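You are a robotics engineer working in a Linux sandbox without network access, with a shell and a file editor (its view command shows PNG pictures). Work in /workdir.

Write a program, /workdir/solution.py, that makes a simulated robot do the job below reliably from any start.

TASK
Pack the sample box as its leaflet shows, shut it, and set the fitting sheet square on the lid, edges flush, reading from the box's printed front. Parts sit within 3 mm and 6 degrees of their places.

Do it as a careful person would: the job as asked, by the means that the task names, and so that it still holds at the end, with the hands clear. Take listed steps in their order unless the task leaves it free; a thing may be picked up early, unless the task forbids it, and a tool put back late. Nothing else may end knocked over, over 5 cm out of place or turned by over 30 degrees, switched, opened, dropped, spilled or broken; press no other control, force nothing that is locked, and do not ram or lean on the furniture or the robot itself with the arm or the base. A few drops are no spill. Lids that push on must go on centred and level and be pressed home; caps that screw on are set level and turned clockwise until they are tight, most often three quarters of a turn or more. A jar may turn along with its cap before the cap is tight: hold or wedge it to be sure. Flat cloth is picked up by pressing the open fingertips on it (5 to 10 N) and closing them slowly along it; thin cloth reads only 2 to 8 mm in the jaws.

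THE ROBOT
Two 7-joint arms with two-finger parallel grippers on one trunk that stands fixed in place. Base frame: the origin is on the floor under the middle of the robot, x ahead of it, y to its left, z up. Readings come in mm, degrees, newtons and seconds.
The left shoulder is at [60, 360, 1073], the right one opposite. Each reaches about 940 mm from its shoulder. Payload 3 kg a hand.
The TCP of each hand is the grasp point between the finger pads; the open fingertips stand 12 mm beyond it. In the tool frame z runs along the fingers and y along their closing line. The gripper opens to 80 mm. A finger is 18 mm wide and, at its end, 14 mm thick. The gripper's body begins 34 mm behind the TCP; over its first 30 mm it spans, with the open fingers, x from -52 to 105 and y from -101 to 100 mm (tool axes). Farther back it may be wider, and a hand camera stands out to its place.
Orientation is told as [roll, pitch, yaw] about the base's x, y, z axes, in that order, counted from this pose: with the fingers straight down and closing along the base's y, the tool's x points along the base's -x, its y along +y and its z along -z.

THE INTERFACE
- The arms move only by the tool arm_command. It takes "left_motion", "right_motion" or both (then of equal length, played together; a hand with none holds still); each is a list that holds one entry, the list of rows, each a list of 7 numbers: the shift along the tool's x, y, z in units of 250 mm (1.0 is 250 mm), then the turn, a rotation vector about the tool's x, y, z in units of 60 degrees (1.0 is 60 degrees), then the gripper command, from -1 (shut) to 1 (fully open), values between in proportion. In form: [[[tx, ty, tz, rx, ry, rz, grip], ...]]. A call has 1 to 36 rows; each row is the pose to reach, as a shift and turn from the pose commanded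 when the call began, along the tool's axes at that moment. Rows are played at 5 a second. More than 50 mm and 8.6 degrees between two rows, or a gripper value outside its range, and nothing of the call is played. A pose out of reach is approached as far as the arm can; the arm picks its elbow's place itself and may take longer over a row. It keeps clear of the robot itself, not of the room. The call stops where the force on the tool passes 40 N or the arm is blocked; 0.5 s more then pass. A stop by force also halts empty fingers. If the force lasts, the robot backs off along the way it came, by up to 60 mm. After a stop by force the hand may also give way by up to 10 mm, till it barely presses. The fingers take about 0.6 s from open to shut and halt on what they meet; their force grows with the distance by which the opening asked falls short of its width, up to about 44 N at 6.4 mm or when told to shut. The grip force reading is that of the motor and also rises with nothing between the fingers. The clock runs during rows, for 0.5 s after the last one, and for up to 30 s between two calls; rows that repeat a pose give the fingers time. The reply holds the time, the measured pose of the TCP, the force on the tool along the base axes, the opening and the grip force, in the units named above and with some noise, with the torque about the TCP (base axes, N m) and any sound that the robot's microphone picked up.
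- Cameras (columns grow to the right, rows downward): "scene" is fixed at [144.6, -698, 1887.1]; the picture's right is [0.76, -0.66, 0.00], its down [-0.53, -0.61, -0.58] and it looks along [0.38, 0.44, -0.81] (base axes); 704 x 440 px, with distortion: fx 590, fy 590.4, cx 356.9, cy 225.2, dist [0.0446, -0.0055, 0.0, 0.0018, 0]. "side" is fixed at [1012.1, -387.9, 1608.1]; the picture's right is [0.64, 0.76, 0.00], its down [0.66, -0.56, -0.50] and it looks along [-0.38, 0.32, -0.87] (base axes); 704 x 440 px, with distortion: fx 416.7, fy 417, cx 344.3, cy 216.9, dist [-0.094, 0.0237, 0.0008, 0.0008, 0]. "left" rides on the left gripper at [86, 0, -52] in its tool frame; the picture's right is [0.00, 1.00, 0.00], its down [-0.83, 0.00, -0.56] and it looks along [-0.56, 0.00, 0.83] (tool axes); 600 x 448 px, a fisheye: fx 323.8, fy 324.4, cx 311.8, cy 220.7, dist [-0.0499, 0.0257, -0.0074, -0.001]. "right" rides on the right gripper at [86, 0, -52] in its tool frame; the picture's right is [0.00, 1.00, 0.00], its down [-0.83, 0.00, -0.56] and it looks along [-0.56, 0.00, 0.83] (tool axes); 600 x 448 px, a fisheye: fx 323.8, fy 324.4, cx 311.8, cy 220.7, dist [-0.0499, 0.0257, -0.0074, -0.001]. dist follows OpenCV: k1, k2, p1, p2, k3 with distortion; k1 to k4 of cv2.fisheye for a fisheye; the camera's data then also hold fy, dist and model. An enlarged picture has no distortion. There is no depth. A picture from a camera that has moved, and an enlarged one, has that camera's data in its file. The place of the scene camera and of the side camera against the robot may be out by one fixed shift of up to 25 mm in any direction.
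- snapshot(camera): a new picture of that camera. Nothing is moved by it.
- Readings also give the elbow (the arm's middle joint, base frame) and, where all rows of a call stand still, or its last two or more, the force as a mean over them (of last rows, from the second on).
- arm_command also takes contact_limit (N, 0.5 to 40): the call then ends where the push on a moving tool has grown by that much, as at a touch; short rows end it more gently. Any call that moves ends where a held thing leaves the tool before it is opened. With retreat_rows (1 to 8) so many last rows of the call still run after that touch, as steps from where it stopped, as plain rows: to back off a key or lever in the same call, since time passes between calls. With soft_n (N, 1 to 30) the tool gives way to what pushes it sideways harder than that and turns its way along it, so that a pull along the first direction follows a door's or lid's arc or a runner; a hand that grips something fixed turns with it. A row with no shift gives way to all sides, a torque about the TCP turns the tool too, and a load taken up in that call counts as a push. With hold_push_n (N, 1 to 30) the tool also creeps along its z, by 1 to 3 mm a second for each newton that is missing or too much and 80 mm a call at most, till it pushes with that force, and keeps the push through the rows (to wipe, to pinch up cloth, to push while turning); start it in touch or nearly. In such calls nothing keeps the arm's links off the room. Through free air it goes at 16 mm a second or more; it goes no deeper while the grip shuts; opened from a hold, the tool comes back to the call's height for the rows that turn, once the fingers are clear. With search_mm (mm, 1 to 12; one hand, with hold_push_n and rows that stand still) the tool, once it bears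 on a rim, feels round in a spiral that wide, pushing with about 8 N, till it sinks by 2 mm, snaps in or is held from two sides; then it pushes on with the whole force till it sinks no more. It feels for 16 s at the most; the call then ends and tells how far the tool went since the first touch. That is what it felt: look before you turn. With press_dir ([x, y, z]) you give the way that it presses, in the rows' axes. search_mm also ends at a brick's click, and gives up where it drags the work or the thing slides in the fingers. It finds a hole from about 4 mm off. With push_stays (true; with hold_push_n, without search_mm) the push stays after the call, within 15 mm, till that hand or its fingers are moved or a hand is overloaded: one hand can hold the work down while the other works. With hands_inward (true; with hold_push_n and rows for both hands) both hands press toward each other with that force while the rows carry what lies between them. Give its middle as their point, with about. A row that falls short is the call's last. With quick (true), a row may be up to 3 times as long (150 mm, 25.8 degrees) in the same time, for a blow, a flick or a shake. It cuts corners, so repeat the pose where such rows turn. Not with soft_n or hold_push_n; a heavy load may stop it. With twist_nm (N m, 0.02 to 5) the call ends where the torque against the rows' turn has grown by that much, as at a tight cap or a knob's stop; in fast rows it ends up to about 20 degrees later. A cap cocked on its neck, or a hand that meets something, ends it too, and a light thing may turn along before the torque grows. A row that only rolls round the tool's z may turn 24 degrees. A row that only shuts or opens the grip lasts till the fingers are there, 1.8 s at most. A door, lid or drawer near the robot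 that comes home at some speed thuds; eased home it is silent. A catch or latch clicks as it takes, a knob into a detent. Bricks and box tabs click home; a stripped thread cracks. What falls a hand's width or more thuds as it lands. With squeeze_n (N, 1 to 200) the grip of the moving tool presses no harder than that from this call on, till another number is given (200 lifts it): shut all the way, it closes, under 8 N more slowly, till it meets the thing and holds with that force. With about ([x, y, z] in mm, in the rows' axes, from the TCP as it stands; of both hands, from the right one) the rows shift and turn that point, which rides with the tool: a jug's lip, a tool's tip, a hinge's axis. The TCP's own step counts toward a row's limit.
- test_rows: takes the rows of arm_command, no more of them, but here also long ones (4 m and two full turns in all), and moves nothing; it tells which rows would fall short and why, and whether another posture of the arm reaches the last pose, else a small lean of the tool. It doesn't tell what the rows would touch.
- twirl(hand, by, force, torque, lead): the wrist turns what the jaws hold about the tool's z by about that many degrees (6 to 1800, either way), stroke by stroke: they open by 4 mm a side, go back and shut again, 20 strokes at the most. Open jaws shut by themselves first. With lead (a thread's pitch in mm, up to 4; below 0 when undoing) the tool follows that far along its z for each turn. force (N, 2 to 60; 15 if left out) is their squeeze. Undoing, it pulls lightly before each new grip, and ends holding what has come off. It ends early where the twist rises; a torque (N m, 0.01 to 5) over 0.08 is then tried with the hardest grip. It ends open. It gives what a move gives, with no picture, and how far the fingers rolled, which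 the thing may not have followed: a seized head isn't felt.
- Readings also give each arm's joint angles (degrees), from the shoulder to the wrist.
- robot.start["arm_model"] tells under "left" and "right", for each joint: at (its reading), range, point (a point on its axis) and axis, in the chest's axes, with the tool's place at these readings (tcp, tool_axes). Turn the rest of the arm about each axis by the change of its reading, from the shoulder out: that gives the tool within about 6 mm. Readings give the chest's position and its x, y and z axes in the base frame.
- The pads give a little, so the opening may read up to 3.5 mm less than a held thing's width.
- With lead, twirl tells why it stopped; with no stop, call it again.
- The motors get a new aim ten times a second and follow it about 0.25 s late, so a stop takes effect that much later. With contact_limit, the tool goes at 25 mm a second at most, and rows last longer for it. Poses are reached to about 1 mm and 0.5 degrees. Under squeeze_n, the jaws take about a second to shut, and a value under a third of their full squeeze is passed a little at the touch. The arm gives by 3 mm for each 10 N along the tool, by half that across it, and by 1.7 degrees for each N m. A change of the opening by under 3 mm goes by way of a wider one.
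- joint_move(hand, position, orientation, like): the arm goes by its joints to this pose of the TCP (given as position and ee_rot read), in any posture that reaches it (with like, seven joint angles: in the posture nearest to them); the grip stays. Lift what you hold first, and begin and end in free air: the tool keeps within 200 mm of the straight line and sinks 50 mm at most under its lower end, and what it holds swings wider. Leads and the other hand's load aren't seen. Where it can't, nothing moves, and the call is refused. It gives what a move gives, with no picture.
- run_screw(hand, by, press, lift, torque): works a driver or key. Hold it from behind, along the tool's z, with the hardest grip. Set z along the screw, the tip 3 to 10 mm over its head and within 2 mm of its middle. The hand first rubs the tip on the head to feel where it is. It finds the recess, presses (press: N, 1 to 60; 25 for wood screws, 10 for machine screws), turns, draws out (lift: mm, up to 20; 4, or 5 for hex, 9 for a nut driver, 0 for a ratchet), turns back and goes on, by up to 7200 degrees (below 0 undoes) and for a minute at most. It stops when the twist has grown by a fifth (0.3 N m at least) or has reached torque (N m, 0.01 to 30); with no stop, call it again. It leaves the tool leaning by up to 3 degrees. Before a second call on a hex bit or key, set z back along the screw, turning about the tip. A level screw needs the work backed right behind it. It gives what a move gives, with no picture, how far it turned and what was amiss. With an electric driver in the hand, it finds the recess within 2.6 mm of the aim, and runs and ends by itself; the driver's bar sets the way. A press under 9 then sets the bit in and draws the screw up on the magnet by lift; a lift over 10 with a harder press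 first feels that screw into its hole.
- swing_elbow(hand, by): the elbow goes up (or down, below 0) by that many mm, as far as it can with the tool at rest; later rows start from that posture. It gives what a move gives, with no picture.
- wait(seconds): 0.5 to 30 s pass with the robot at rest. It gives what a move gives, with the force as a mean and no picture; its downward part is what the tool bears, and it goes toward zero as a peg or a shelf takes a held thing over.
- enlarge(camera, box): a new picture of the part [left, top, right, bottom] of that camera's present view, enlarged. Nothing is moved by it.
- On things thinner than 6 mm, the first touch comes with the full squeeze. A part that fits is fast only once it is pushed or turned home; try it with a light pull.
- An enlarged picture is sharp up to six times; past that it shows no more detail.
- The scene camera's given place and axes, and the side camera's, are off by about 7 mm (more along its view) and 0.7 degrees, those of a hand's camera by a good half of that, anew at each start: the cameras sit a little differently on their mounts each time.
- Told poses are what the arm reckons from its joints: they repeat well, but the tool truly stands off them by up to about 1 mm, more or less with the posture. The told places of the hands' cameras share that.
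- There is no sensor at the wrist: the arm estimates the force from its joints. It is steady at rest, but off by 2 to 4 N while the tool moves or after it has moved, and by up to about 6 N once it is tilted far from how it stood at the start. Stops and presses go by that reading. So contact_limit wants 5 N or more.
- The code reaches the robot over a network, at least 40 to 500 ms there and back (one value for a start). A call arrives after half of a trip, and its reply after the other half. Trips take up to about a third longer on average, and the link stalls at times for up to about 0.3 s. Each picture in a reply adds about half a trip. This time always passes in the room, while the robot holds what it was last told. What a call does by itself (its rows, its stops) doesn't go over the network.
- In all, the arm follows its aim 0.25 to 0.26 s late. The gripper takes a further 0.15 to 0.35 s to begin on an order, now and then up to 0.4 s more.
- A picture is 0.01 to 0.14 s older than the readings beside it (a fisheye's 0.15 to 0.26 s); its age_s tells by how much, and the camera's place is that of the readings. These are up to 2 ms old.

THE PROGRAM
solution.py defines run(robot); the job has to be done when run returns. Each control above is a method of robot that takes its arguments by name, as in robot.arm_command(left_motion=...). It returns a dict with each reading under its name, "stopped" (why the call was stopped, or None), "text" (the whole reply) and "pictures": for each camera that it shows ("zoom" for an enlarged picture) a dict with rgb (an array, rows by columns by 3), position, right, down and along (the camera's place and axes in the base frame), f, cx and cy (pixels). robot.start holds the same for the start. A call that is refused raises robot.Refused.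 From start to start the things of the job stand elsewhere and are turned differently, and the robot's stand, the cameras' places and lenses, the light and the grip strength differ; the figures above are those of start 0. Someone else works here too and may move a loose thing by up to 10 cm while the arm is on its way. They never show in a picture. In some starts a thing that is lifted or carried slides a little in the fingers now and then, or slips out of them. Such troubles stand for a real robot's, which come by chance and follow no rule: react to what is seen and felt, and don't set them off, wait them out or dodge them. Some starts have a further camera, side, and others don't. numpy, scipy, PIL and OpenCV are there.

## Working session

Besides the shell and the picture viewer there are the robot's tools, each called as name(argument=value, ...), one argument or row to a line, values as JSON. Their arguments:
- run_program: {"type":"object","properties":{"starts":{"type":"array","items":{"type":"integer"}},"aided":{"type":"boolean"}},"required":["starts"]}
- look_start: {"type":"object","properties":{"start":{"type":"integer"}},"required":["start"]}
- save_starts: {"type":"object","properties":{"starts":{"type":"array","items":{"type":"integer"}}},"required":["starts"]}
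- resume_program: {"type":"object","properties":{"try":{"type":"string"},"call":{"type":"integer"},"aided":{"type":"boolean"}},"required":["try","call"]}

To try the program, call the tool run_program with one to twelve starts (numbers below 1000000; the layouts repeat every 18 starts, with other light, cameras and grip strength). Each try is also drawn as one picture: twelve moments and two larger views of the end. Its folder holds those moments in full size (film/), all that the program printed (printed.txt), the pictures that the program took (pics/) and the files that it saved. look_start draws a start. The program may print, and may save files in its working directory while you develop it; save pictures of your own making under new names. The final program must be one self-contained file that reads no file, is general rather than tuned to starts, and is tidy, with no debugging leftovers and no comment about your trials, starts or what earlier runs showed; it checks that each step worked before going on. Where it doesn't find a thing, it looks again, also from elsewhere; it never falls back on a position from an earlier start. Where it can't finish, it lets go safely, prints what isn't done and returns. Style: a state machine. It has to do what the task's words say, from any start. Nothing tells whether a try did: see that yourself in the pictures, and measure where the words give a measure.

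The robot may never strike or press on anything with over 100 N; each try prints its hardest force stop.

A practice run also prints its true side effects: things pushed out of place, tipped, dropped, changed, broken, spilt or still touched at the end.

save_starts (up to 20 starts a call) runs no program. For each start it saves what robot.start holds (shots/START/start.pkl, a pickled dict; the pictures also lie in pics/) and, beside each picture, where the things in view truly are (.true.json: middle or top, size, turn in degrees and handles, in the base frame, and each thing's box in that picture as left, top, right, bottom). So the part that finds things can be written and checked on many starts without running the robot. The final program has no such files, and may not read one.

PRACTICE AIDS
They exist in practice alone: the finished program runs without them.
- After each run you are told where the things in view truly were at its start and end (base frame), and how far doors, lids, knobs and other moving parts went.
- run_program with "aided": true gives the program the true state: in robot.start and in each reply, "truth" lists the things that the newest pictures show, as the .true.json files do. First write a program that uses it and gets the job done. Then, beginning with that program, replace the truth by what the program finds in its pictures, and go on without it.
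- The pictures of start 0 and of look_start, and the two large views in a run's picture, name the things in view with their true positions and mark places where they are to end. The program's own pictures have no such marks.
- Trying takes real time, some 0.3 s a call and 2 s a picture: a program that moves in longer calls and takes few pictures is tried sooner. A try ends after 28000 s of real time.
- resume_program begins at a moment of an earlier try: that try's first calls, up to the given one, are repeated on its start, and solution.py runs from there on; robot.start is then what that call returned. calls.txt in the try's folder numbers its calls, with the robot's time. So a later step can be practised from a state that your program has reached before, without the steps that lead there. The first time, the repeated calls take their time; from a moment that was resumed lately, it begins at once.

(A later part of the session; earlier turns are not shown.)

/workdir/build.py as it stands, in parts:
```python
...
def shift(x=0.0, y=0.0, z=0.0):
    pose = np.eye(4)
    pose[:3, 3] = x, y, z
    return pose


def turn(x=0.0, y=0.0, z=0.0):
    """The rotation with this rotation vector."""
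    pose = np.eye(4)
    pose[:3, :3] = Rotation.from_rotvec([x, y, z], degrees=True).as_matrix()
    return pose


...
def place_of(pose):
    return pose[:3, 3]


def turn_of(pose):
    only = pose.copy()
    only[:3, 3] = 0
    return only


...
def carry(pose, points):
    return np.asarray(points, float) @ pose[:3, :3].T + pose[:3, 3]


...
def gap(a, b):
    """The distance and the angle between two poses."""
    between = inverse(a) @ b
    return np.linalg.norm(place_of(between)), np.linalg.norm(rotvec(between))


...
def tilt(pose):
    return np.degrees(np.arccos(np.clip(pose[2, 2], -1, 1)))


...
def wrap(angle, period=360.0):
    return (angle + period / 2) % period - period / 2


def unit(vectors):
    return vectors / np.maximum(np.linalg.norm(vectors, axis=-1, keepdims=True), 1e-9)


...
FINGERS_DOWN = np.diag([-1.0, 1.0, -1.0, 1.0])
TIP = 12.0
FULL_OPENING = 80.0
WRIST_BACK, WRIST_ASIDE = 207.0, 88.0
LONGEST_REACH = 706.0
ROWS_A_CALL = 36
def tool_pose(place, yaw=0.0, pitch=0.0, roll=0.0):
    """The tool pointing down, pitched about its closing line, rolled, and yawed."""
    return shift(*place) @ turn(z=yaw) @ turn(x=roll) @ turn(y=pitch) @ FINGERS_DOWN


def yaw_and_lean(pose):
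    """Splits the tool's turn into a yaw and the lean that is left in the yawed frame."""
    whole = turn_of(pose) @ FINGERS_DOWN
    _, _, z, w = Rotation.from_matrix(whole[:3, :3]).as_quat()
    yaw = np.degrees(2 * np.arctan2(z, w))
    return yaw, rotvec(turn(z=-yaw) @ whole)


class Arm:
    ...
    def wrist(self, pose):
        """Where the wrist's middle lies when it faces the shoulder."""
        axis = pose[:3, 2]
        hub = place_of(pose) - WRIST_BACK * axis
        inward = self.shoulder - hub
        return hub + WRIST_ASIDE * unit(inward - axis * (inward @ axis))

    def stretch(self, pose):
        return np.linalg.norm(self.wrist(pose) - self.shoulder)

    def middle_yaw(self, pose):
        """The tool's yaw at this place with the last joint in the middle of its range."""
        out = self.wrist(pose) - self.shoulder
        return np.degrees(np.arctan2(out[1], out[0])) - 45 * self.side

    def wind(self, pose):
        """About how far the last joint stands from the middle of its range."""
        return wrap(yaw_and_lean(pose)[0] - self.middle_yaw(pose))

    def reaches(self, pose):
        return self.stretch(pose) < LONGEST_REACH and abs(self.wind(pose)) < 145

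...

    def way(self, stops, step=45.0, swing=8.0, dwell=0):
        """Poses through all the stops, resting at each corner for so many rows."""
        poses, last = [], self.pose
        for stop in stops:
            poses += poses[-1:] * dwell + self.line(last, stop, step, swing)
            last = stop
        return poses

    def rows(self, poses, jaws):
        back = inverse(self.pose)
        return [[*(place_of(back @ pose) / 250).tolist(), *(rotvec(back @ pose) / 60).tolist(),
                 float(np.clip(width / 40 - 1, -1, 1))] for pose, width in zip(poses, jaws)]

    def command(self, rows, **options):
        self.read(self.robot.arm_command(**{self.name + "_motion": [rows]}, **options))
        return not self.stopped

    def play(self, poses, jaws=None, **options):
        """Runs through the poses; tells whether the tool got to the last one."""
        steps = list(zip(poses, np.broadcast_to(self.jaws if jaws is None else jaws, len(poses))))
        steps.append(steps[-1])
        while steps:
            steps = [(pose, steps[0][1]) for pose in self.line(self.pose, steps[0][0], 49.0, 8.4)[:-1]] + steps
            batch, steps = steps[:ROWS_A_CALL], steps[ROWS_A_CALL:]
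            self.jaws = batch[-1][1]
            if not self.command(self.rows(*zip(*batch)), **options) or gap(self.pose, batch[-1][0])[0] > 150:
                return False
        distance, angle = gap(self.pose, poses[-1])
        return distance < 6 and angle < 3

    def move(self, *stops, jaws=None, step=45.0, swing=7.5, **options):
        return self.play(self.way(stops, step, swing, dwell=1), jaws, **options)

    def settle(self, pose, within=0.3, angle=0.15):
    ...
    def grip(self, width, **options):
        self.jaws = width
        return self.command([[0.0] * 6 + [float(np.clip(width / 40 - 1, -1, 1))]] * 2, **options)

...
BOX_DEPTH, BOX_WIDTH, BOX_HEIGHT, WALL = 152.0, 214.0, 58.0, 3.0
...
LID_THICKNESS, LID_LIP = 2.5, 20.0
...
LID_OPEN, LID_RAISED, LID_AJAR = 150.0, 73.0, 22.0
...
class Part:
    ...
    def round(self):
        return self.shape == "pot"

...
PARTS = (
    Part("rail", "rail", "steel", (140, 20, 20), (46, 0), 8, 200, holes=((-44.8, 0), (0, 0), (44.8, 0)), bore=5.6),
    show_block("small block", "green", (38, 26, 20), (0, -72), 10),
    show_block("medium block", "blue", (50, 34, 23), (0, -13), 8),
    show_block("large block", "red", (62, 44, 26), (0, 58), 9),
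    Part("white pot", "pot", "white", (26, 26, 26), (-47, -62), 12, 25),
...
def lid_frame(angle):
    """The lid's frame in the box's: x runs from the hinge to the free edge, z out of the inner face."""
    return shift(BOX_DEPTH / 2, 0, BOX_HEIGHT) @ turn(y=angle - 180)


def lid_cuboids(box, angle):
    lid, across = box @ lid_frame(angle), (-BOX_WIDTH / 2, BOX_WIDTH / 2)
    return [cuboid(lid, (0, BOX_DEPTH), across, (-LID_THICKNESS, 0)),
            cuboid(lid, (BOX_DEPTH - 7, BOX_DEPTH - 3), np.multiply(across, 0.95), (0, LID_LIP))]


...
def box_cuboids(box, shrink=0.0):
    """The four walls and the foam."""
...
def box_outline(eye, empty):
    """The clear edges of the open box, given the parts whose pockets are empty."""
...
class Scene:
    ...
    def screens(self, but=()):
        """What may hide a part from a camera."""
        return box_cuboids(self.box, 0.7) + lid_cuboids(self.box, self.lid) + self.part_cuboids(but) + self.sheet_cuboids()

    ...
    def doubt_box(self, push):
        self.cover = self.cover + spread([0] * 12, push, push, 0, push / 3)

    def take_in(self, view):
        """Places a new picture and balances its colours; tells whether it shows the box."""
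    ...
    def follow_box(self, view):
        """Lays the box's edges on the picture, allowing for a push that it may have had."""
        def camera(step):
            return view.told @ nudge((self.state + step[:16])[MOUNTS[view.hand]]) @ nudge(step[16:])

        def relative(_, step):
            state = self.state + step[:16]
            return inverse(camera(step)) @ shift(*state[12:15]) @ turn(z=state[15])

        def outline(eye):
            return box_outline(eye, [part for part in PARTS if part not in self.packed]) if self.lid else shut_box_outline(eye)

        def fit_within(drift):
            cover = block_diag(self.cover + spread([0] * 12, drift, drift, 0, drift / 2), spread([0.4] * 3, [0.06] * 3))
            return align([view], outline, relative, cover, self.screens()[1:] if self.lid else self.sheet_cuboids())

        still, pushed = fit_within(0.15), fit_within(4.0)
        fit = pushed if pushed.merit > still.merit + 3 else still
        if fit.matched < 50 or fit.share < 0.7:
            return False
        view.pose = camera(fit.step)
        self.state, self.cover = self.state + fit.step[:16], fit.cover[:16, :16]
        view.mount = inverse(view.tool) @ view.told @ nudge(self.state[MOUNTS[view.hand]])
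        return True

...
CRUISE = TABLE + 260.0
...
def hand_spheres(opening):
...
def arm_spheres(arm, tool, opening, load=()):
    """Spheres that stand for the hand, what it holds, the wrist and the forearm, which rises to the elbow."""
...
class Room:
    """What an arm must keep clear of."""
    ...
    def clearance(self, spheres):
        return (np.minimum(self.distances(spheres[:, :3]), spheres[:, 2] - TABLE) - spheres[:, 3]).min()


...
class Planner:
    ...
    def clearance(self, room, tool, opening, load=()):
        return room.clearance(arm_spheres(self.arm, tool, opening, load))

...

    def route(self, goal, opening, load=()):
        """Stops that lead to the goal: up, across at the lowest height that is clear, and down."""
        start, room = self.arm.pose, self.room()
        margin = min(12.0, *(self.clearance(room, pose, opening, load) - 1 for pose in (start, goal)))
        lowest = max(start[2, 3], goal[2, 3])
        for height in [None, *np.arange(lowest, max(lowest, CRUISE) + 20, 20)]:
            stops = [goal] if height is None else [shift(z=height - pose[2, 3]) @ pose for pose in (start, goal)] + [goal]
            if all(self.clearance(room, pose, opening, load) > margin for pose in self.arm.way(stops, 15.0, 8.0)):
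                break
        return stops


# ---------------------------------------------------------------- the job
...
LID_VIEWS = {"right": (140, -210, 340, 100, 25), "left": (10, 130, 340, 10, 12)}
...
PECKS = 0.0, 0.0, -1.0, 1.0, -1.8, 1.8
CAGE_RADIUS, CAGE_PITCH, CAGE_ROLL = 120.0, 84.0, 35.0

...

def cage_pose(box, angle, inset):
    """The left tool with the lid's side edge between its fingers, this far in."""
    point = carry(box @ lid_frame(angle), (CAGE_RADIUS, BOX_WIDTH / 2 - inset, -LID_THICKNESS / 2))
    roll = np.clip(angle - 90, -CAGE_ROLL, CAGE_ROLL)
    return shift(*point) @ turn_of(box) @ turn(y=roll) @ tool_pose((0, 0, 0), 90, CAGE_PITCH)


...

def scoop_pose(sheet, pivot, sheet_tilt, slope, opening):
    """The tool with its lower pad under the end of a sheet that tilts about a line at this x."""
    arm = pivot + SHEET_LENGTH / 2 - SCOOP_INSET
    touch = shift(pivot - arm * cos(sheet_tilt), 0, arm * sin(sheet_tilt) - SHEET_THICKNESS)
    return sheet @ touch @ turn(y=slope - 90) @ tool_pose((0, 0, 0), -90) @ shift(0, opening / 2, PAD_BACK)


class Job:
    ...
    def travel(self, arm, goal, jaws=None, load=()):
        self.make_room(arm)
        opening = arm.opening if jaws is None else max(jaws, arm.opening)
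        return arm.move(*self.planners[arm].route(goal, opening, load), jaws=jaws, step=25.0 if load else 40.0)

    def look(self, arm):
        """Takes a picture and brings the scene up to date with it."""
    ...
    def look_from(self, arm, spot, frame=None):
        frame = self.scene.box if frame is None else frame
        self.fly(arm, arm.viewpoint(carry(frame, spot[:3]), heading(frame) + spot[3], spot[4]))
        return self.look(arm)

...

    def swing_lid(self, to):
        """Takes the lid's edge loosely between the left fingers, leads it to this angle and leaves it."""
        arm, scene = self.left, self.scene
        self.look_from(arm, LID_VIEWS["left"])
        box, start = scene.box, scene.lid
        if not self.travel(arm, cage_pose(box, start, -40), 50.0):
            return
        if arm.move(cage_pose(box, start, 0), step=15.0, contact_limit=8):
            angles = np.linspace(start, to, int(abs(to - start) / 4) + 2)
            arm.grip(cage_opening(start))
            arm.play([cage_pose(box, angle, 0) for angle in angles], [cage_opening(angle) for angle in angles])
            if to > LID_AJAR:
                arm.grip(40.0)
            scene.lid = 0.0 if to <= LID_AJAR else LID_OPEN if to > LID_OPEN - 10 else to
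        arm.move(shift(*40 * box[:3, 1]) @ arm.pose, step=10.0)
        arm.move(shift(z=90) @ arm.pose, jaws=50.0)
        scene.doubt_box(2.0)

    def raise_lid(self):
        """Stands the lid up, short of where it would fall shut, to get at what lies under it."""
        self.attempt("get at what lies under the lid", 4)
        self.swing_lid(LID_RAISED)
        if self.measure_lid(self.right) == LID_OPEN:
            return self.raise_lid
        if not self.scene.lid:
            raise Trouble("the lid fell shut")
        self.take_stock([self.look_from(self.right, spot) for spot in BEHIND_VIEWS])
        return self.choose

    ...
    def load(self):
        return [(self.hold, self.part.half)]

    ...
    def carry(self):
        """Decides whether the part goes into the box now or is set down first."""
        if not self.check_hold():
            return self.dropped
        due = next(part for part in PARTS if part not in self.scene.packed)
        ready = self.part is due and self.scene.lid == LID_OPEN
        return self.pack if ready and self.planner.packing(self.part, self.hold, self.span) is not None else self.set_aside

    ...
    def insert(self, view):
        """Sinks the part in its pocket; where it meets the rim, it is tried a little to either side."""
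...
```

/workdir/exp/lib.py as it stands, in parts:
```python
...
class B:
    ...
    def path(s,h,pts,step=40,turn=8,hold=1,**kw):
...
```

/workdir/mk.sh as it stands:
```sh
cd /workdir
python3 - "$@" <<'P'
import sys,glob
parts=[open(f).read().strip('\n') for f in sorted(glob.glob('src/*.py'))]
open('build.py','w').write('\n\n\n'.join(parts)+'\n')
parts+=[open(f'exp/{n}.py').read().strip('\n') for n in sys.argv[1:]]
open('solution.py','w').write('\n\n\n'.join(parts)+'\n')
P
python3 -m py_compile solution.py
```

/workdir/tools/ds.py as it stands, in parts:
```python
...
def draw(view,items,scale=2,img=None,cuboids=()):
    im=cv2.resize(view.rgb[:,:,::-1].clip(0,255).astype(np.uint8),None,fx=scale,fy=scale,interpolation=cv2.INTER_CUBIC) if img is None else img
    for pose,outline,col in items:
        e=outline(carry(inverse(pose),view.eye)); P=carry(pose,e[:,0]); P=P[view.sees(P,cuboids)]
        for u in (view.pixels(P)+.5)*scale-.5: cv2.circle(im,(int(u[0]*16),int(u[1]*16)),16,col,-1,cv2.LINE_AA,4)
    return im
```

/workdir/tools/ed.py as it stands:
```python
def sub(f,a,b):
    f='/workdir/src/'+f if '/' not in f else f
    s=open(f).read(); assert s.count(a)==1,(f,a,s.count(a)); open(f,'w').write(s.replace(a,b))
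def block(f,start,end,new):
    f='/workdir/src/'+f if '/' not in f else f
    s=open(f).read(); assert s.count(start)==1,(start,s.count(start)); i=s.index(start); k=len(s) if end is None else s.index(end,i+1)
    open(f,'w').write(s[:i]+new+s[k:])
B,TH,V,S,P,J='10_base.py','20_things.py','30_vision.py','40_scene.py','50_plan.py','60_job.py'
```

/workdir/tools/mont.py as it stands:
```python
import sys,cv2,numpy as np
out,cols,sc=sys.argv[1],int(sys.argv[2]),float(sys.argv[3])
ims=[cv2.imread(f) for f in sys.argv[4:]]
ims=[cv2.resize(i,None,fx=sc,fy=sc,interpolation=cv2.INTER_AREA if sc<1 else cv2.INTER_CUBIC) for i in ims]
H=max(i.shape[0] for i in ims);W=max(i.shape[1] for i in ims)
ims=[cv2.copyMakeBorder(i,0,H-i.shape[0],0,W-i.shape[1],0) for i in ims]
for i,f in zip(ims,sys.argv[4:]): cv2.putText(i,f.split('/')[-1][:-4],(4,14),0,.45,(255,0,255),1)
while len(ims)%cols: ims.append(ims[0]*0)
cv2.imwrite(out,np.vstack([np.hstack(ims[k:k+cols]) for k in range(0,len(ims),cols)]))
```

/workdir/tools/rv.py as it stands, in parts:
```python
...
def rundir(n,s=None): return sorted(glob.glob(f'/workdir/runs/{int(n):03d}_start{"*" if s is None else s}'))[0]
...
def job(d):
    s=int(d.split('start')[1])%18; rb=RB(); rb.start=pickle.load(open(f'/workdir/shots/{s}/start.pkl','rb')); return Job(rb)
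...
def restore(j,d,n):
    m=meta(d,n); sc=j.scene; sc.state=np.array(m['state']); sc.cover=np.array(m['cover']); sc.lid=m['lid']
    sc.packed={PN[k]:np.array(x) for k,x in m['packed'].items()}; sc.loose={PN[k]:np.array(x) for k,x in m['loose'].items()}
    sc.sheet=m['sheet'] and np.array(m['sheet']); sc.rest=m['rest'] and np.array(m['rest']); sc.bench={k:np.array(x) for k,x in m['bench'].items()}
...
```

View /tmp/a.png

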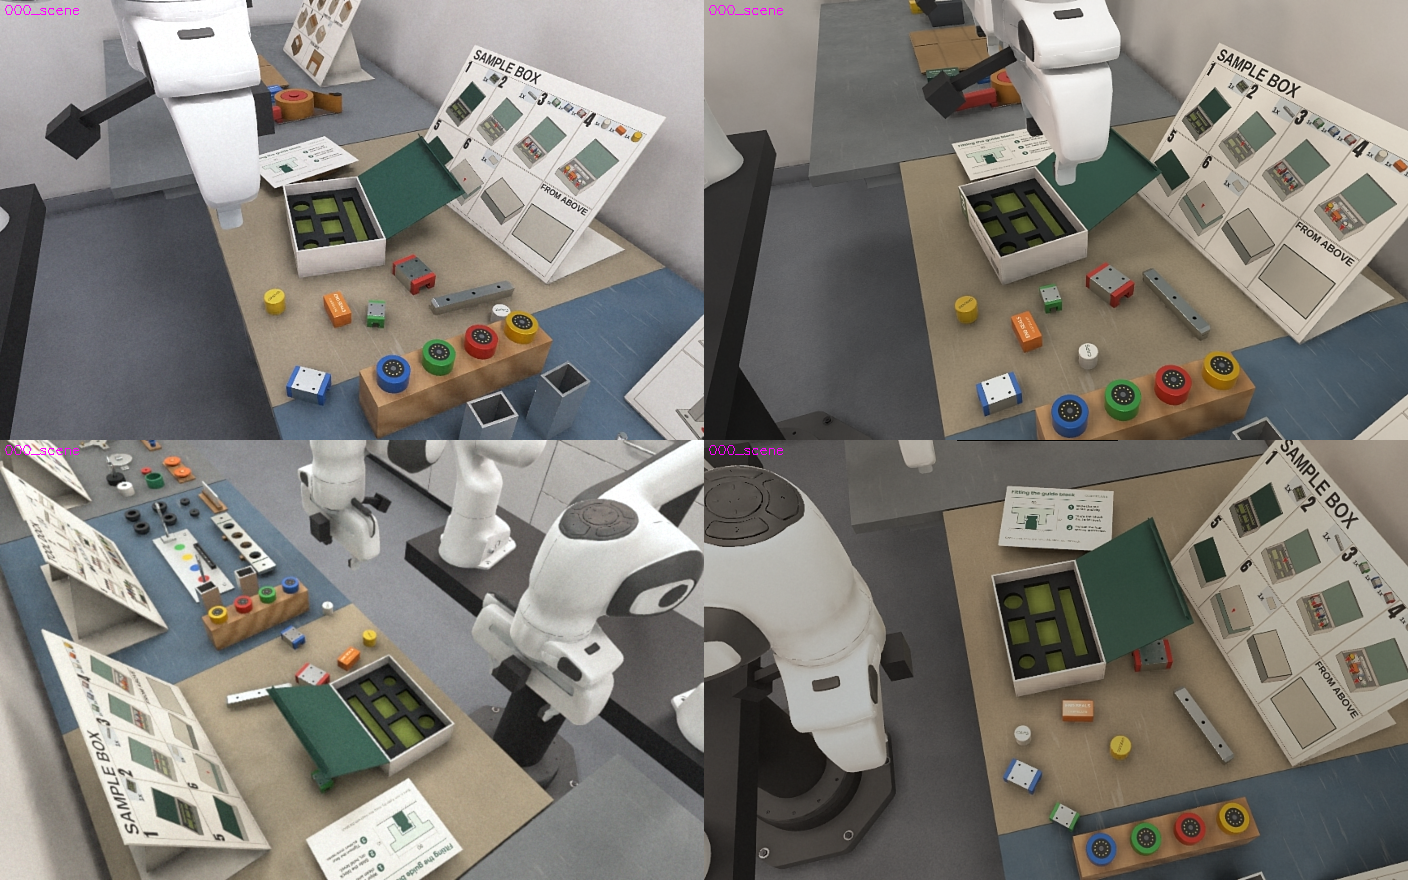

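```bash
cd /workdir && grep -n -v "no box" runs/023_start2/printed.txt | cut -c1-170 | sed -n 18,100p | grep -v "find\|test:" | head -70
```

```text
22:#51 t=94 set_aside rail
27:   parking [-105. -255.   10.] [ 0.    0.   97.49]
29:   v058 held w 20.0 d [0.26 0.09 0.42] [-0.03 -4.7   0.02] 
30:#58 t=104 set_aside rail
31:   parking [-105. -240.   10.] [  0.     0.   -82.51]
33:   v061 held w 20.0 d [-0.   -0.2   0.05] [ 0.06 -0.16 -0.03] 
35:#66 t=121 pick rail
37:#69 t=128 close_on  89 [ 0.  0. -0.] jaws 36.0 out [0. 0. 1.]
39:   v077 held w 20.0 d [ 0.43  0.64 -0.03] [-0.07 -0.12  0.09] 
40:#77 t=137 pack rail
41:   v079 held w 20.0 d [ 0.13 -0.6   0.01] [ 0.07  0.02 -0.17] in box [-1.13 -0.94 46.43] [  0.52  15.37 179.33]
42:   v082 held w 20.0 d [ 0.1  -0.06  0.01] [ 0.02  0.02 -0.01] in box [ 0.53  0.83 15.48] [  0.11  16.   179.27]
43:   v085 held w 20.0 d [ 0.06 -0.07  0.08] [0.02 0.01 0.01] in box [-0.3   0.34  2.71] [ -0.51  15.45 179.27]
44:   v089 pocket True [-0.43 -0.12  0.01] [ 0.   -0.03  0.07]
45:Packed the rail.
46:#89 t=153 pick large block
48:#92 t=158 close_on  90 [-0. -0. -0.] jaws 60.0 out [0. 0. 1.]
50:   v100 held w 43.7 d [ 1.01 -0.1  -0.12] [-0.2  -0.38  0.09] 
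51:#100 t=168 set_aside large block
52:   parking [ 120. -180.   13.] [ 0.   -0.   67.43]
53:  #102 STOP stopped in row 5 (right hand): the held thing left the tool; the commanded pose is now the measured one
54:  #102 short right [1.25 0.32] joints [-3.0, 50.4, 19.6, 87.4, -21.5, 46.4, -35.0] F [0.6, -0.1, 0.9] w 0.0
55:#102 t=172 dropped 
56:The large block slipped out of the fingers.
57:#103 t=173 search large block
59:#106 t=178 pick large block
61:#109 t=185 close_on  86 [-0.  0. -0.] jaws 60.0 out [0. 0. 1.]
63:   v117 held w 43.7 d [-0.85 -0.08 -0.29] [-0.07 -0.19 -0.02] 
64:#117 t=195 set_aside large block
65:   parking [ 120. -180.   13.] [-0.   -0.   67.43]
67:   v120 held w 43.7 d [ 0.05  0.01 -0.04] [-0.04 -0.01 -0.07] 
69:#125 t=205 pick small block
71:#128 t=208 close_on  69 [ 0. 48. -0.] jaws 42.0 out [0. 0. 1.]
73:   v136 held w 25.5 d [ 0.7  -0.07  0.33] [-0.06 -0.01  0.06] 
74:#136 t=218 set_aside small block
75:   parking [  60. -270.   10.] [ 0.    0.   97.43]
77:   v139 held w 25.5 d [-0.15  0.01  0.11] [-0.01 -0.17 -0.01] 
78:  #140 STOP stopped in row 8 (right hand): the force on the tool changed by as much as was asked; the commanded pose now lies on the row's line, as far along as the to
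79:  #140 short right [0.93 0.44] joints [14.3, 51.4, 4.8, 92.7, -54.0, 68.5, -36.2] F [2.2, -1.5, 2.0] w 25.5
81:#144 t=227 pick small block
87:#151 t=235 close_on  270 [-8.  0. -0.] jaws 44.78346201920131 out [0. 0. 1.]
89:   v159 held w 26.3 d None 
90:#159 t=245 dropped 
91:The small block slipped out of the fingers.
92:#160 t=246 search small block
93:  #162 heard thud
95:#163 t=252 pick small block
97:#166 t=256 close_on  80 [ 0. 36. -0.] jaws 42.0 out [0. 0. 1.]
99:   v174 held w 25.5 d [-0.   -0.1   0.41] [-0.18  0.34  0.13] 
100:#174 t=265 set_aside small block
101:   parking [  45. -270.   10.] [ 0.    0.   97.43]
103:   v177 held w 25.5 d [-0.3  -0.01  0.18] [-0.13  0.18  0.07] 
104:  #178 STOP stopped in row 8 (right hand): the force on the tool changed by as much as was asked; the commanded pose now lies on the row's line, as far along as the t
105:  #178 short right [1.32 0.25] joints [15.1, 44.6, -0.1, 102.7, -44.8, 52.6, -41.3] F [2.4, -0.1, 2.8] w 25.5
107:#182 t=274 pick small block
115:#191 t=283 close_on  -90 [-8. -0.  0.] jaws 44.78346201920131 out [0. 0. 1.]
117:   v199 held w 26.3 d None 
118:#199 t=292 dropped 
119:The small block slipped out of the fingers.
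120:#200 t=294 search small block
121:  #202 heard thud
123:#203 t=300 pick small block
125:#206 t=304 close_on  -80 [-0.  0.  0.] jaws 42.0 out [0. 0. 1.]
127:   v214 held w 25.5 d [-0.89 -0.09 -0.5 ] [ 0.02 -0.18 -0.04] 
128:#214 t=313 pack small block
129:   v216 held w 25.5 d [ 0.33 -0.01 -0.19] [-0.06 -0.16  0.02] in box [-0.22 -1.22 46.98] [  0.07   0.35 179.9 ]
```

```bash
cd /workdir && sed -n '23,26p;82,86p;108,114p' runs/023_start2/printed.txt | cut -c1-200; grep -n "medium" runs/023_start2/printed.txt | cut -c1-200; sed -n '130,175p' runs/023_start2/printed.txt | grep -v "no box" | cut -c1-150
```

```text
  #52 test: right hand would fall short: row 3, 4, 5 (row 3: the arm is stretched; short by 6.0 mm and 20.0 degrees; another posture of the arm reaches the last pose)
  #53 test: right hand would fall short: row 3, 4, 5 (row 3: the arm is stretched; short by 6.0 mm and 20.0 degrees; another posture of the arm reaches the last pose)
  #54 test: right hand would fall short: row 5 (row 5: the arm is stretched; short by 10.0 mm and 307.0 degrees; another posture of the arm reaches the last pose)
  #55 test: right hand would fall short: row 5 (row 5: joint 2, 7 at its end (1 is at the shoulder); short by 2.0 mm and 53.0 degrees; another posture of the arm reaches th
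  #145 test: right hand would fall short: row 5, 6 (row 5: joint 7 at its end (1 is at the shoulder); short by 0.0 mm and 11.0 degrees; another posture of the arm reaches th
  #146 test: right hand would fall short: row 5, 6 (row 5: joint 7 at its end (1 is at the shoulder); short by 0.0 mm and 11.0 degrees; another posture of the arm reaches th
  #147 test: right hand would fall short: row 5, 6 (row 5: joint 7 at its end (1 is at the shoulder); short by 0.0 mm and 11.0 degrees; another posture of the arm reaches th
  #148 test: right hand would fall short: row 5, 6 (row 5: joint 7 at its end (1 is at the shoulder); short by 0.0 mm and 11.0 degrees; another posture of the arm reaches th
   v151 no box
  #183 test: right hand would fall short: row 5, 6 (row 5: joint 7 at its end (1 is at the shoulder); short by 0.0 mm and 10.0 degrees; another posture of the arm reaches th
  #184 test: right hand would fall short: row 5, 6 (row 5: joint 7 at its end (1 is at the shoulder); short by 0.0 mm and 10.0 degrees; another posture of the arm reaches th
  #185 test: right hand would fall short: row 5, 6 (row 5: joint 7 at its end (1 is at the shoulder); short by 0.0 mm and 10.0 degrees; another posture of the arm reaches th
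  #186 test: right hand would fall short: row 5, 6 (row 5: joint 7 at its end (1 is at the shoulder); short by 0.0 mm and 10.0 degrees; another posture of the arm reaches th
  #187 test: right hand would fall short: row 5, 6 (row 5: joint 7 at its end (1 is at the shoulder); short by 0.0 mm and 15.0 degrees; another posture of the arm reaches th
  #188 test: right hand would fall short: row 5, 6 (row 5: joint 7 at its end (1 is at the shoulder); short by 0.0 mm and 15.0 degrees; another posture of the arm reaches th
   v191 no box
5:   find medium block [ -38. -248.   11.] v024
134:#226 t=331 pick medium block
139:#237 t=343 pack medium block
143:The medium block slipped out of the fingers.
144:#239 t=347 search medium block
145:   find medium block [ -90. -249.   11.] v242
146:#242 t=351 pick medium block
150:The medium block slipped out of the fingers.
153:#253 t=364 search medium block
154:   find medium block [ -88. -250.   11.] v256
155:#256 t=368 pick medium block
161:The medium block slipped out of the fingers.
162:#268 t=386 search medium block
164:   find medium block [ -86. -252.   11.] v271
165:#271 t=392 pick medium block
169:#282 t=408 pack medium block
174:Packed the medium block.
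   v219 held w 25.5 d [ 0.22 -0.05 -0.1 ] [-0.03  0.03 -0.01] in box [-0.12 -0.27 15.36] [ -0.57  -0.09 179.93]
   v222 held w 25.5 d [-0.02  0.    0.02] [-0.04  0.17  0.01] in box [ 0.   -0.04  2.94] [  0.36   0.29 179.88]
   v226 pocket True [ 0.32  0.04 -0.01] [-0.01  0.06  0.05]
Packed the small block.
#226 t=331 pick medium block
#229 t=333 close_on  75 [ 0. 12. -0.] jaws 43.0 out [0. 0. 1.]
   v237 held w 33.7 d [ 0.03 -0.09 -0.25] [ 0.09 -0.22 -0.07] 
#237 t=343 pack medium block
  #238 STOP stopped in row 9 (right hand): the held thing left the tool; the commanded pose is now the measured one
  #238 short right [145.94   3.94] joints [15.5, 29.2, 6.8, 115.4, -19.0, 43.8, -42.3] F [1.1, 0.2, 1.0] w 0.0
#238 t=345 dropped 
The medium block slipped out of the fingers.
#239 t=347 search medium block
   find medium block [ -90. -249.   11.] v242
#242 t=351 pick medium block
#245 t=354 close_on  0 [0. 0. 0.] jaws 50.0 out [0. 0. 1.]
#252 t=363 dropped 
The medium block slipped out of the fingers.
  #253 STOP stopped in row 3 (right hand): the held thing left the tool; the commanded pose is now the measured one
  #253 short right [43.1   0.41] joints [14.0, 18.9, 0.0, 140.6, 0.4, 20.3, 13.6] F [-0.9, 1.3, 1.1] w 0.0
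#253 t=364 search medium block
   find medium block [ -88. -250.   11.] v256
#256 t=368 pick medium block
#259 t=374 close_on  157 [-0. -0. -0.] jaws 50.0 out [0. 0. 1.]
   v267 held w 33.7 d None 
#267 t=384 dropped 
The medium block slipped out of the fingers.
#268 t=386 search medium block
  #270 heard thud
   find medium block [ -86. -252.   11.] v271
#271 t=392 pick medium block
#274 t=398 close_on  145 [-0.  0.  0.] jaws 50.0 out [0. 0. 1.]
   v282 held w 33.7 d [-0.11  0.07 -0.19] [-0.02  0.2  -0.03] 
#282 t=408 pack medium block
   v284 held w 33.7 d [-0.16  0.04 -0.16] [-0.01  0.82 -0.01] in box [-1.12  0.75 48.22] [-0.15  0.54 -0.03]
   v287 held w 33.7 d [ 0.29 -0.01  0.07] [ 0.   -0.78 -0.04] in box [ 0.35 -0.09 15.01] [-0.34 -0.96  0.06]
   v290 held w 33.7 d [ 0.13 -0.01 -0.04] [-0.03 -0.07  0.04] in box [-0.09 -0.05  6.43] [0.01 0.1  0.01]
   v294 pocket True [ 0.   -0.27 -0.  ] [ 0.    0.07 -0.1 ]
Packed the medium block.
#294 t=423 pick large block
```

```bash
cd /workdir && rm -f /tmp/a.png; python3 tools/mont.py /tmp/a.png 2 1.0 runs/023_start2/v159.png runs/023_start2/v446.png
```

```text
(no output)
```

View /tmp/a.png

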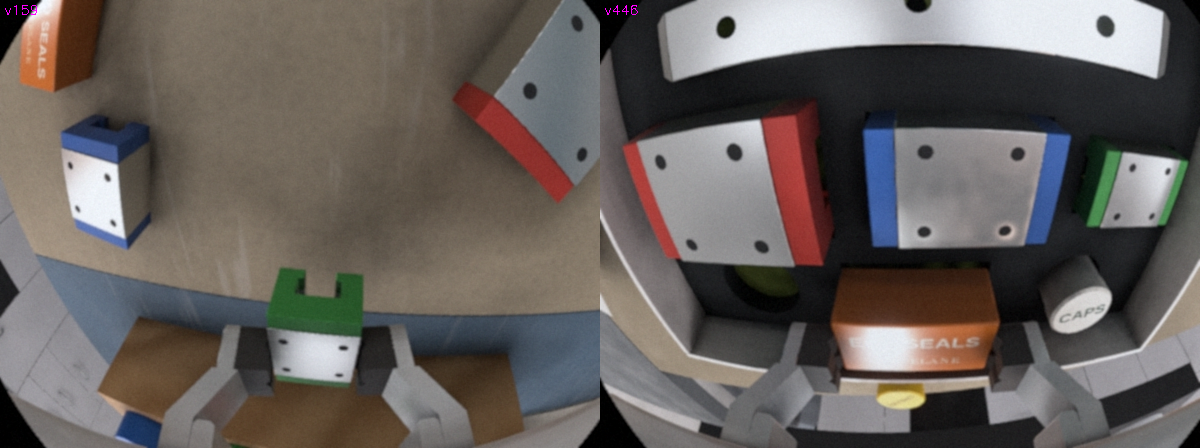

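```bash
cd /workdir; rm -f /tmp/a.png; python3 tools/mont.py /tmp/a.png 2 0.9 runs/023_start2/v237.png runs/023_start2/v245.png runs/023_start2/v259.png runs/023_start2/v267.png; sed -n '245,254p' runs/023_start2/calls.txt; python3 - <<'E'
import json
for n in ('v229','v237','v242','v245','v256','v259','v267'):
    m=json.load(open(f'/workdir/runs/023_start2/{n}.json'))
    print(n,[ (t['centre'],t['yaw'],t.get('tilt')) for t in m['truth'] if 'medium' in t['name']], [round(x[3],1) for x in m['tool'][:3]], [round(x[3],1) for x in m['loose'].get('medium block',[[0]*4]*3)[:3]])
E
```

```text
245 353.8 s snapshot
246 355.5 s arm_command
247 357.3 s arm_command
248 358.2 s arm_command
249 359.2 s arm_command
250 360.2 s arm_command
251 361.5 s arm_command
252 363.3 s arm_command
253 364.3 s arm_command
254 366.1 s arm_command
v229 [([574.0, -249.0, 741.0], 75.0, 0)] [575.0, -249.9, 811.8] [574.2, -249.2, 741.5]
v237 [([575.0, -250.0, 777.0], 75.0, 0)] [575.2, -249.3, 792.5] [0, 0, 0]
v242 [([526.0, -243.0, 741.0], -180.0, 180)] [599.7, -273.7, 977.2] [0, 0, 0]
v245 [([526.0, -243.0, 741.0], -180.0, 180)] [525.1, -243.1, 812.6] [526.1, -243.2, 741.4]
v256 [([528.0, -245.0, 741.0], 157.0, 180)] [599.9, -273.9, 976.9] [0, 0, 0]
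v259 [([528.0, -245.0, 741.0], 157.0, 180)] [529.4, -244.6, 812.7] [528.6, -245.2, 741.5]
v267 [([528.0, -245.0, 777.0], 157.0, 180)] [528.5, -244.3, 792.0] [0, 0, 0]
```

View /tmp/a.png

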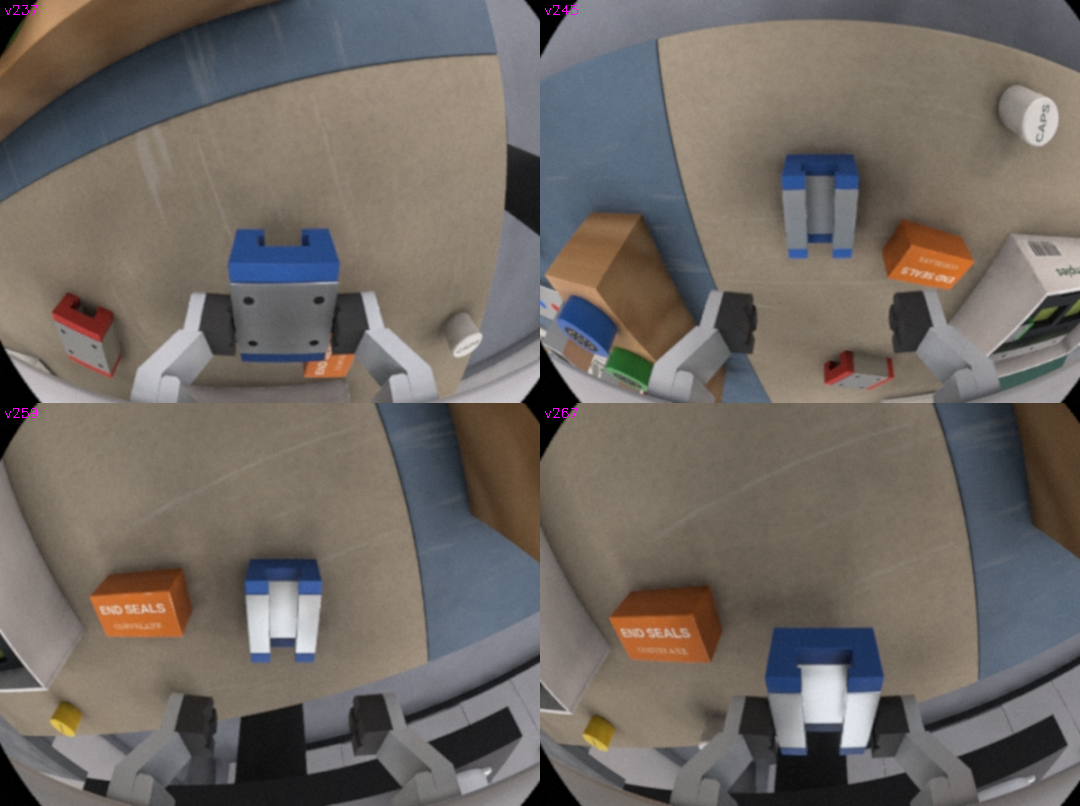

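```bash
cd /workdir && cat > /tmp/t2.py <<'E'
import sys; sys.path.insert(0,'/workdir/tools')
from rv import *
import build
d=rundir(23,2); j=job(d); ims=[]
for n in ('v443','v446'):
    v,m=restore(j,d,n); sc=j.scene
    v.blinds.append((v.tool@j.hold,j.part.half+2))
    orig=build.align
    def al(*a,**k):
        f=orig(*a,**k); print(n,f.samples,f.matched,round(f.score,1),round(f.surprise,1),f.step[12:16]); return f
    build.align=al; print(sc.take_in(v)); build.align=orig
    ims.append(draw(v,[(sc.box,lambda e:box_outline(e,[p for p in PARTS if p not in sc.packed]),(0,0,255))],scale=1.2,cuboids=sc.screens()[1:]))
cv2.imwrite('/tmp/a.png',np.hstack(ims))
E
python3 /tmp/t2.py
```

```text
v443 153 136 96.1 0.2 [ 0.03  0.03 -0.   -0.02]
v443 153 136 96.2 0.1 [ 0.12  0.11 -0.   -0.06]
True
v446 87 55 42.3 0.3 [-0.01 -0.09  0.    0.  ]
v446 87 55 42.3 0.2 [-0.05 -0.39  0.   -0.05]
v446 72 46 34.5 0.3 [1.99 3.87 0.02 0.34]
v446 72 47 34.9 0.2 [1.98 3.89 0.02 0.36]
False
```

View /tmp/a.png

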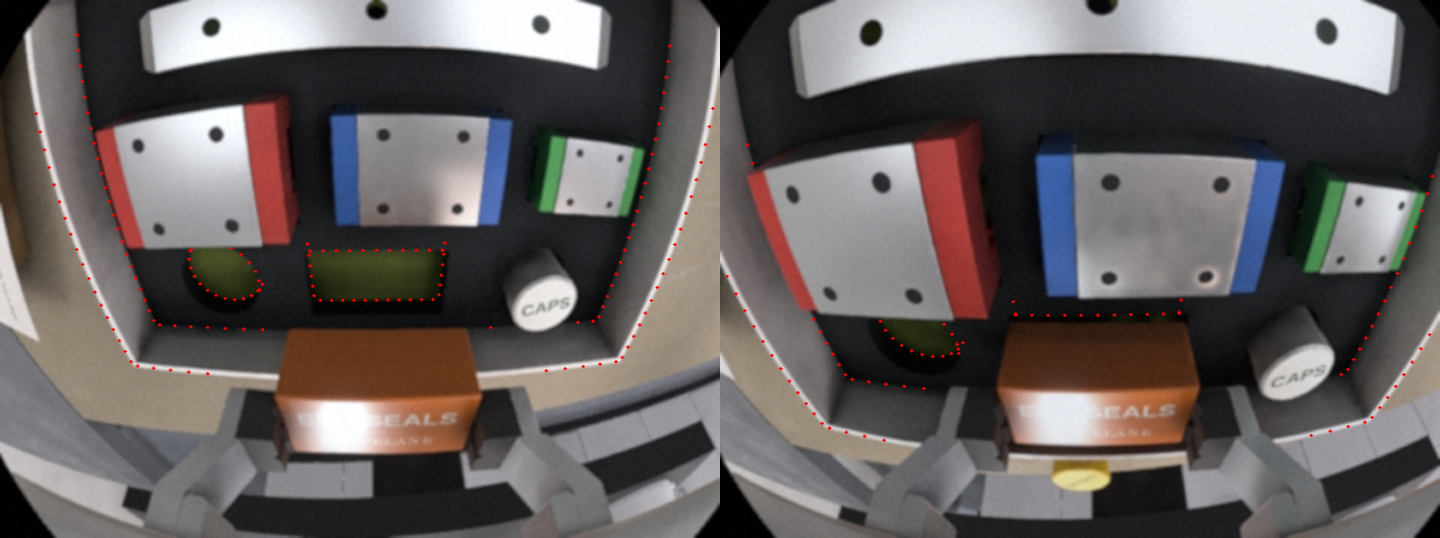

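```bash
cd /workdir && cat > /tmp/e1.py <<'E'
import sys; sys.path.insert(0,'/workdir/tools')
from ed import *
sub(B,'LONGEST_REACH = 706.0','EASY_REACH, LONGEST_REACH = 690.0, 706.0')
block(B,'    def reaches(self, pose):','    def way(self','''    def reaches(self, pose, wind=145.0):
        return self.stretch(pose) < LONGEST_REACH and abs(self.wind(pose)) < wind

    def drawn_in(self, pose, *like):
        """The pose, brought toward the shoulder until it is in easy reach, or no farther off than those like it."""
        limit = max([EASY_REACH] + [self.stretch(other) for other in like])
        while self.stretch(pose) > limit + 0.1:
            pose = shift(*(self.stretch(pose) - limit) * unit(self.shoulder - self.wrist(pose)) * [1, 1, 0]) @ pose
        return pose

    def viewpoint(self, eye, yaw, slant):
        """The tool's pose with its camera at this place, or as near as the arm gets, looking down at this slant."""
        pose = tool_pose((0, 0, 0), yaw, tilt(self.mount) - slant)
        return self.drawn_in(shift(*(eye - carry(pose, place_of(self.mount)))) @ pose)

    def line(self, start, end, step=45.0, swing=8.0):
        """Poses along a straight way; the yaw goes round the side that the last joint allows."""
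        yaws = [self.middle_yaw(pose) + self.wind(pose) for pose in (start, end)]
        leans = [yaw_and_lean(pose)[1] for pose in (start, end)]
        if abs(wrap(yaws[1] - yaws[0])) < 25 or np.linalg.norm(leans, axis=1).max() > 58:
            yaws[1] = yaws[0] + wrap(yaws[1] - yaws[0])
        angle = np.hypot(yaws[1] - yaws[0], 1.3 * np.linalg.norm(leans[1] - leans[0]))
        count = int(max(gap(start, end)[0] / step, angle / swing)) + 1

        def between(share):
            place, yaw, lean = (first + (last - first) * share for first, last in ((place_of(start), place_of(end)), yaws, leans))
            pose = shift(*place) @ turn(z=yaw) @ turn(*lean) @ FINGERS_DOWN
            return self.drawn_in(pose, start, end) if angle > 25 else pose
        return [between(share) for share in np.arange(1, count + 1) / count]

''')
block(B,'    def play(self','    def move(self','''    def play(self, poses, jaws=None, **options):
        """Runs through the poses; tells whether the tool got to the last one."""
        steps = list(zip(poses, np.broadcast_to(self.jaws if jaws is None else jaws, len(poses))))
        steps.append(steps[-1])
        while steps:
            batch = []
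            while steps and len(batch) < ROWS_A_CALL:
                pose, self.jaws = steps[0]
                way = self.line(batch[-1][0] if batch else self.pose, pose, 49.0, 8.4)
                batch.append(steps.pop(0) if len(way) == 1 else (way[0], self.jaws))
            if not self.command(self.rows(*zip(*batch)), **options) or gap(self.pose, batch[-1][0])[0] > 150:
                return False
        distance, angle = gap(self.pose, poses[-1])
        return distance < 6 and angle < 3

''')
block(P,'    def route(self',None,'''    def route(self, goal, opening, load=()):
        """Stops that lead to the goal: up, across at the lowest height that is clear, and down."""
        arm, room = self.arm, self.room()
        margin = min(12.0, *(self.clearance(room, pose, opening, load) - 1 for pose in (arm.pose, goal)))
        for height in np.arange(min(arm.pose[2, 3], goal[2, 3]), max(goal[2, 3], CRUISE) + 40, 20):
            stops = [arm.drawn_in(shift(z=height - pose[2, 3]) @ pose, pose) if height > pose[2, 3] else None
                     for pose in (arm.pose, goal)]
            stops = [stop for stop in stops if stop is not None] + [goal]
            if all(self.clearance(room, pose, opening, load) > margin for pose in arm.way(stops, 15.0, 8.0)):
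                break
        return stops
''')
sub(S,'if fit.matched < 50 or fit.share < 0.7:','if fit.matched < 40 or fit.share < (0.55 if known and fit is still else 0.7):')
sub(S,'        still, pushed = fit_within(0.15)','        known = self.cover[12, 12] < 4\n        still, pushed = fit_within(0.15)')
sub(J,'CAGE_RADIUS, CAGE_PITCH, CAGE_ROLL = 120.0, 84.0, 35.0','CAGE_RADIUS, CAGE_OVERLAP, CAGE_PLAY = 120.0, 17.0, 7.0\nCAGE_YAW, CAGE_PITCH, CAGE_ROLLS = 115.0, 63.0, (-35.0, 28.0)')
block(J,'def cage_pose','def scoop_pose','''def cage(box, angle):
    """The left tool's pose with the lid's side edge between its fingers, and an opening that never pinches the lid."""
    lid = box @ lid_frame(angle)
    tool = turn_of(box) @ tool_pose((0, 0, 0), CAGE_YAW, CAGE_PITCH)
    tool = tool @ turn(z=-np.clip(np.degrees(np.arctan2(*lid[:3, 2] @ tool[:3, :2])), *CAGE_ROLLS))
    aslant = np.abs(lid[:3, 2] @ tool[:3, :3])
    opening = (aslant @ [FINGER_WIDTH, 0, CAGE_OVERLAP] + LID_THICKNESS) / aslant[1] + CAGE_PLAY
    point = carry(lid, (CAGE_RADIUS, (BOX_WIDTH - CAGE_OVERLAP) / 2, -LID_THICKNESS / 2))
    return shift(*point) @ tool @ shift(z=CAGE_OVERLAP / 2 - TIP), opening


''')
sub(B,'TIP = 12.0\n','TIP, FINGER_WIDTH = 12.0, 18.0\n')
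block(J,'    def swing_lid','    def raise_lid','''    def swing_lid(self, to):
        """Takes the lid's edge loosely between the left fingers, leads it to this angle and leaves it."""
        arm, scene = self.left, self.scene
        self.look_from(arm, LID_VIEWS["left"])
        box, aside = scene.box, shift(*40 * scene.box[:3, 1])
        poses, openings = zip(*(cage(box, angle) for angle in np.linspace(scene.lid, to, int(abs(to - scene.lid) / 4) + 2)))
        if not self.travel(arm, aside @ poses[0], openings[0] + 30):
            return
        self.look(arm)
        if gap(box, scene.box)[0] < 5 and arm.move(poses[0], step=15.0, contact_limit=8):
            arm.grip(openings[0])
            arm.play(poses, openings)
            if to > LID_AJAR:
                arm.grip(openings[-1] + 25)
            scene.lid = 0.0 if to <= LID_AJAR else LID_OPEN if to > LID_OPEN - 10 else to
        arm.move(aside @ arm.pose, step=10.0)
        arm.move(shift(z=90) @ arm.pose)
        scene.doubt_box(2.0)

''')
E
python3 /tmp/e1.py && sh mk.sh dbg && cat > /tmp/t3.py <<'E'
import sys; sys.path.insert(0,'/workdir/tools')
from rv import *
d=rundir(23,0); j=job(d); arm=j.left
for bx,by,yw in ((624,-48,-2),(684,89,-10),(680,-100,0),(566,49,-8),(596,-53,11)):
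  box=shift(bx,by,730)@turn(z=yw); print(bx,by,[(a,round(arm.stretch(cage(box,a)[0]))) for a in (150,120,90,22)])
for a in (150,135,120,105,90,73,55,40,22):
    t,w=cage(box,a); sp=hand_spheres(round(w*2)/2); P=np.c_[carry(t,sp[:,:3]),sp[:,3]]
    fing=(sp[:,2]>-38)&(np.abs(sp[:,0])<10)&(np.abs(sp[:,1])<w/2+28)&(sp[:,3]==0)
    free=[round(da,1) for da in np.arange(-8,8.1,.5) if Room(lid_cuboids(box,a+da)).clearance(P[fing])>0]
    r=Room(lid_cuboids(box,a)+box_cuboids(box))
    s=(arm.shoulder-arm.wrist(t))@t[:3,:3]
    print(a,'w',round(w,1),'free',free[:1],free[-1:],'rest',round(r.clearance(P[~fing]),1),'low',round((P[:,2]-P[:,3]).min()-730),'j7',round(np.degrees(np.arctan2(s[1],s[0]))),yaw_and_lean(t), 'ap',[round(Room(lid_cuboids(box,a)).clearance(arm_spheres(arm,shift(*k*box[:3,1])@t,w+30)),1) for k in (0,10,20,40)])
E
python3 /tmp/t3.py
```

```text
624 -48 [(150, 633), (120, 583), (90, 523), (22, 439)]
684 89 [(150, 699), (120, 650), (90, 589), (22, 494)]
680 -100 [(150, 692), (120, 644), (90, 586), (22, 504)]
566 49 [(150, 581), (120, 530), (90, 468), (22, 378)]
596 -53 [(150, 558), (120, 511), (90, 459), (22, 401)]
150 w 33.9 free [np.float64(-1.0)] [np.float64(2.5)] rest 25.8 low 76 j7 130 (np.float64(154.0), array([29.58, 55.63, -0.  ])) ap [np.float64(13.1), np.float64(13.1), np.float64(13.1), np.float64(15.4)]
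135 w 25.7 free [np.float64(-1.0)] [np.float64(2.0)] rest 20.9 low 101 j7 134 (np.float64(154.0), array([29.58, 55.63, -0.  ])) ap [np.float64(14.6), np.float64(14.6), np.float64(14.6), np.float64(18.0)]
120 w 21.3 free [np.float64(-1.0)] [np.float64(2.5)] rest 16.9 low 129 j7 128 (np.float64(145.5908259900001), array([21.12, 59.35,  0.  ])) ap [np.float64(15.5), np.float64(15.5), np.float64(15.5), np.float64(17.7)]
105 w 19.2 free [np.float64(-1.0)] [np.float64(1.0)] rest 14.4 low 143 j7 114 (np.float64(128.96105049310236), array([ 3.25, 62.92, -0.  ])) ap [np.float64(14.4), np.float64(16.1), np.float64(16.1), np.float64(19.0)]
90 w 16.6 free [np.float64(-1.0)] [np.float64(0.5)] rest 12.8 low 146 j7 100 (np.float64(114.04700536473226), array([-13.05,  61.63,  -0.  ])) ap [np.float64(12.8), np.float64(16.8), np.float64(17.1), np.float64(21.1)]
73 w 13.5 free [np.float64(-1.5)] [np.float64(0.5)] rest 12.3 low 133 j7 85 (np.float64(98.87537734599145), array([-28.72,  56.07,   0.  ])) ap [np.float64(10.6), np.float64(15.3), np.float64(18.0), np.float64(23.6)]
55 w 12.6 free [np.float64(-4.5)] [np.float64(8.0)] rest 10.4 low 108 j7 76 (np.float64(91.0), array([-36.14,  51.61,   0.  ])) ap [np.float64(6.3), np.float64(12.2), np.float64(18.2), np.float64(24.8)]
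40 w 17.8 free [np.float64(-3.5)] [np.float64(4.5)] rest 11.1 low 87 j7 72 (np.float64(91.0), array([-36.14,  51.61,   0.  ])) ap [np.float64(1.7), np.float64(7.2), np.float64(12.2), np.float64(25.2)]
22 w 28.4 free [] [] rest 13.5 low 55 j7 65 (np.float64(91.0), array([-36.14,  51.61,   0.  ])) ap [np.float64(-1.7), np.float64(0.9), np.float64(5.0), np.float64(21.1)]
```

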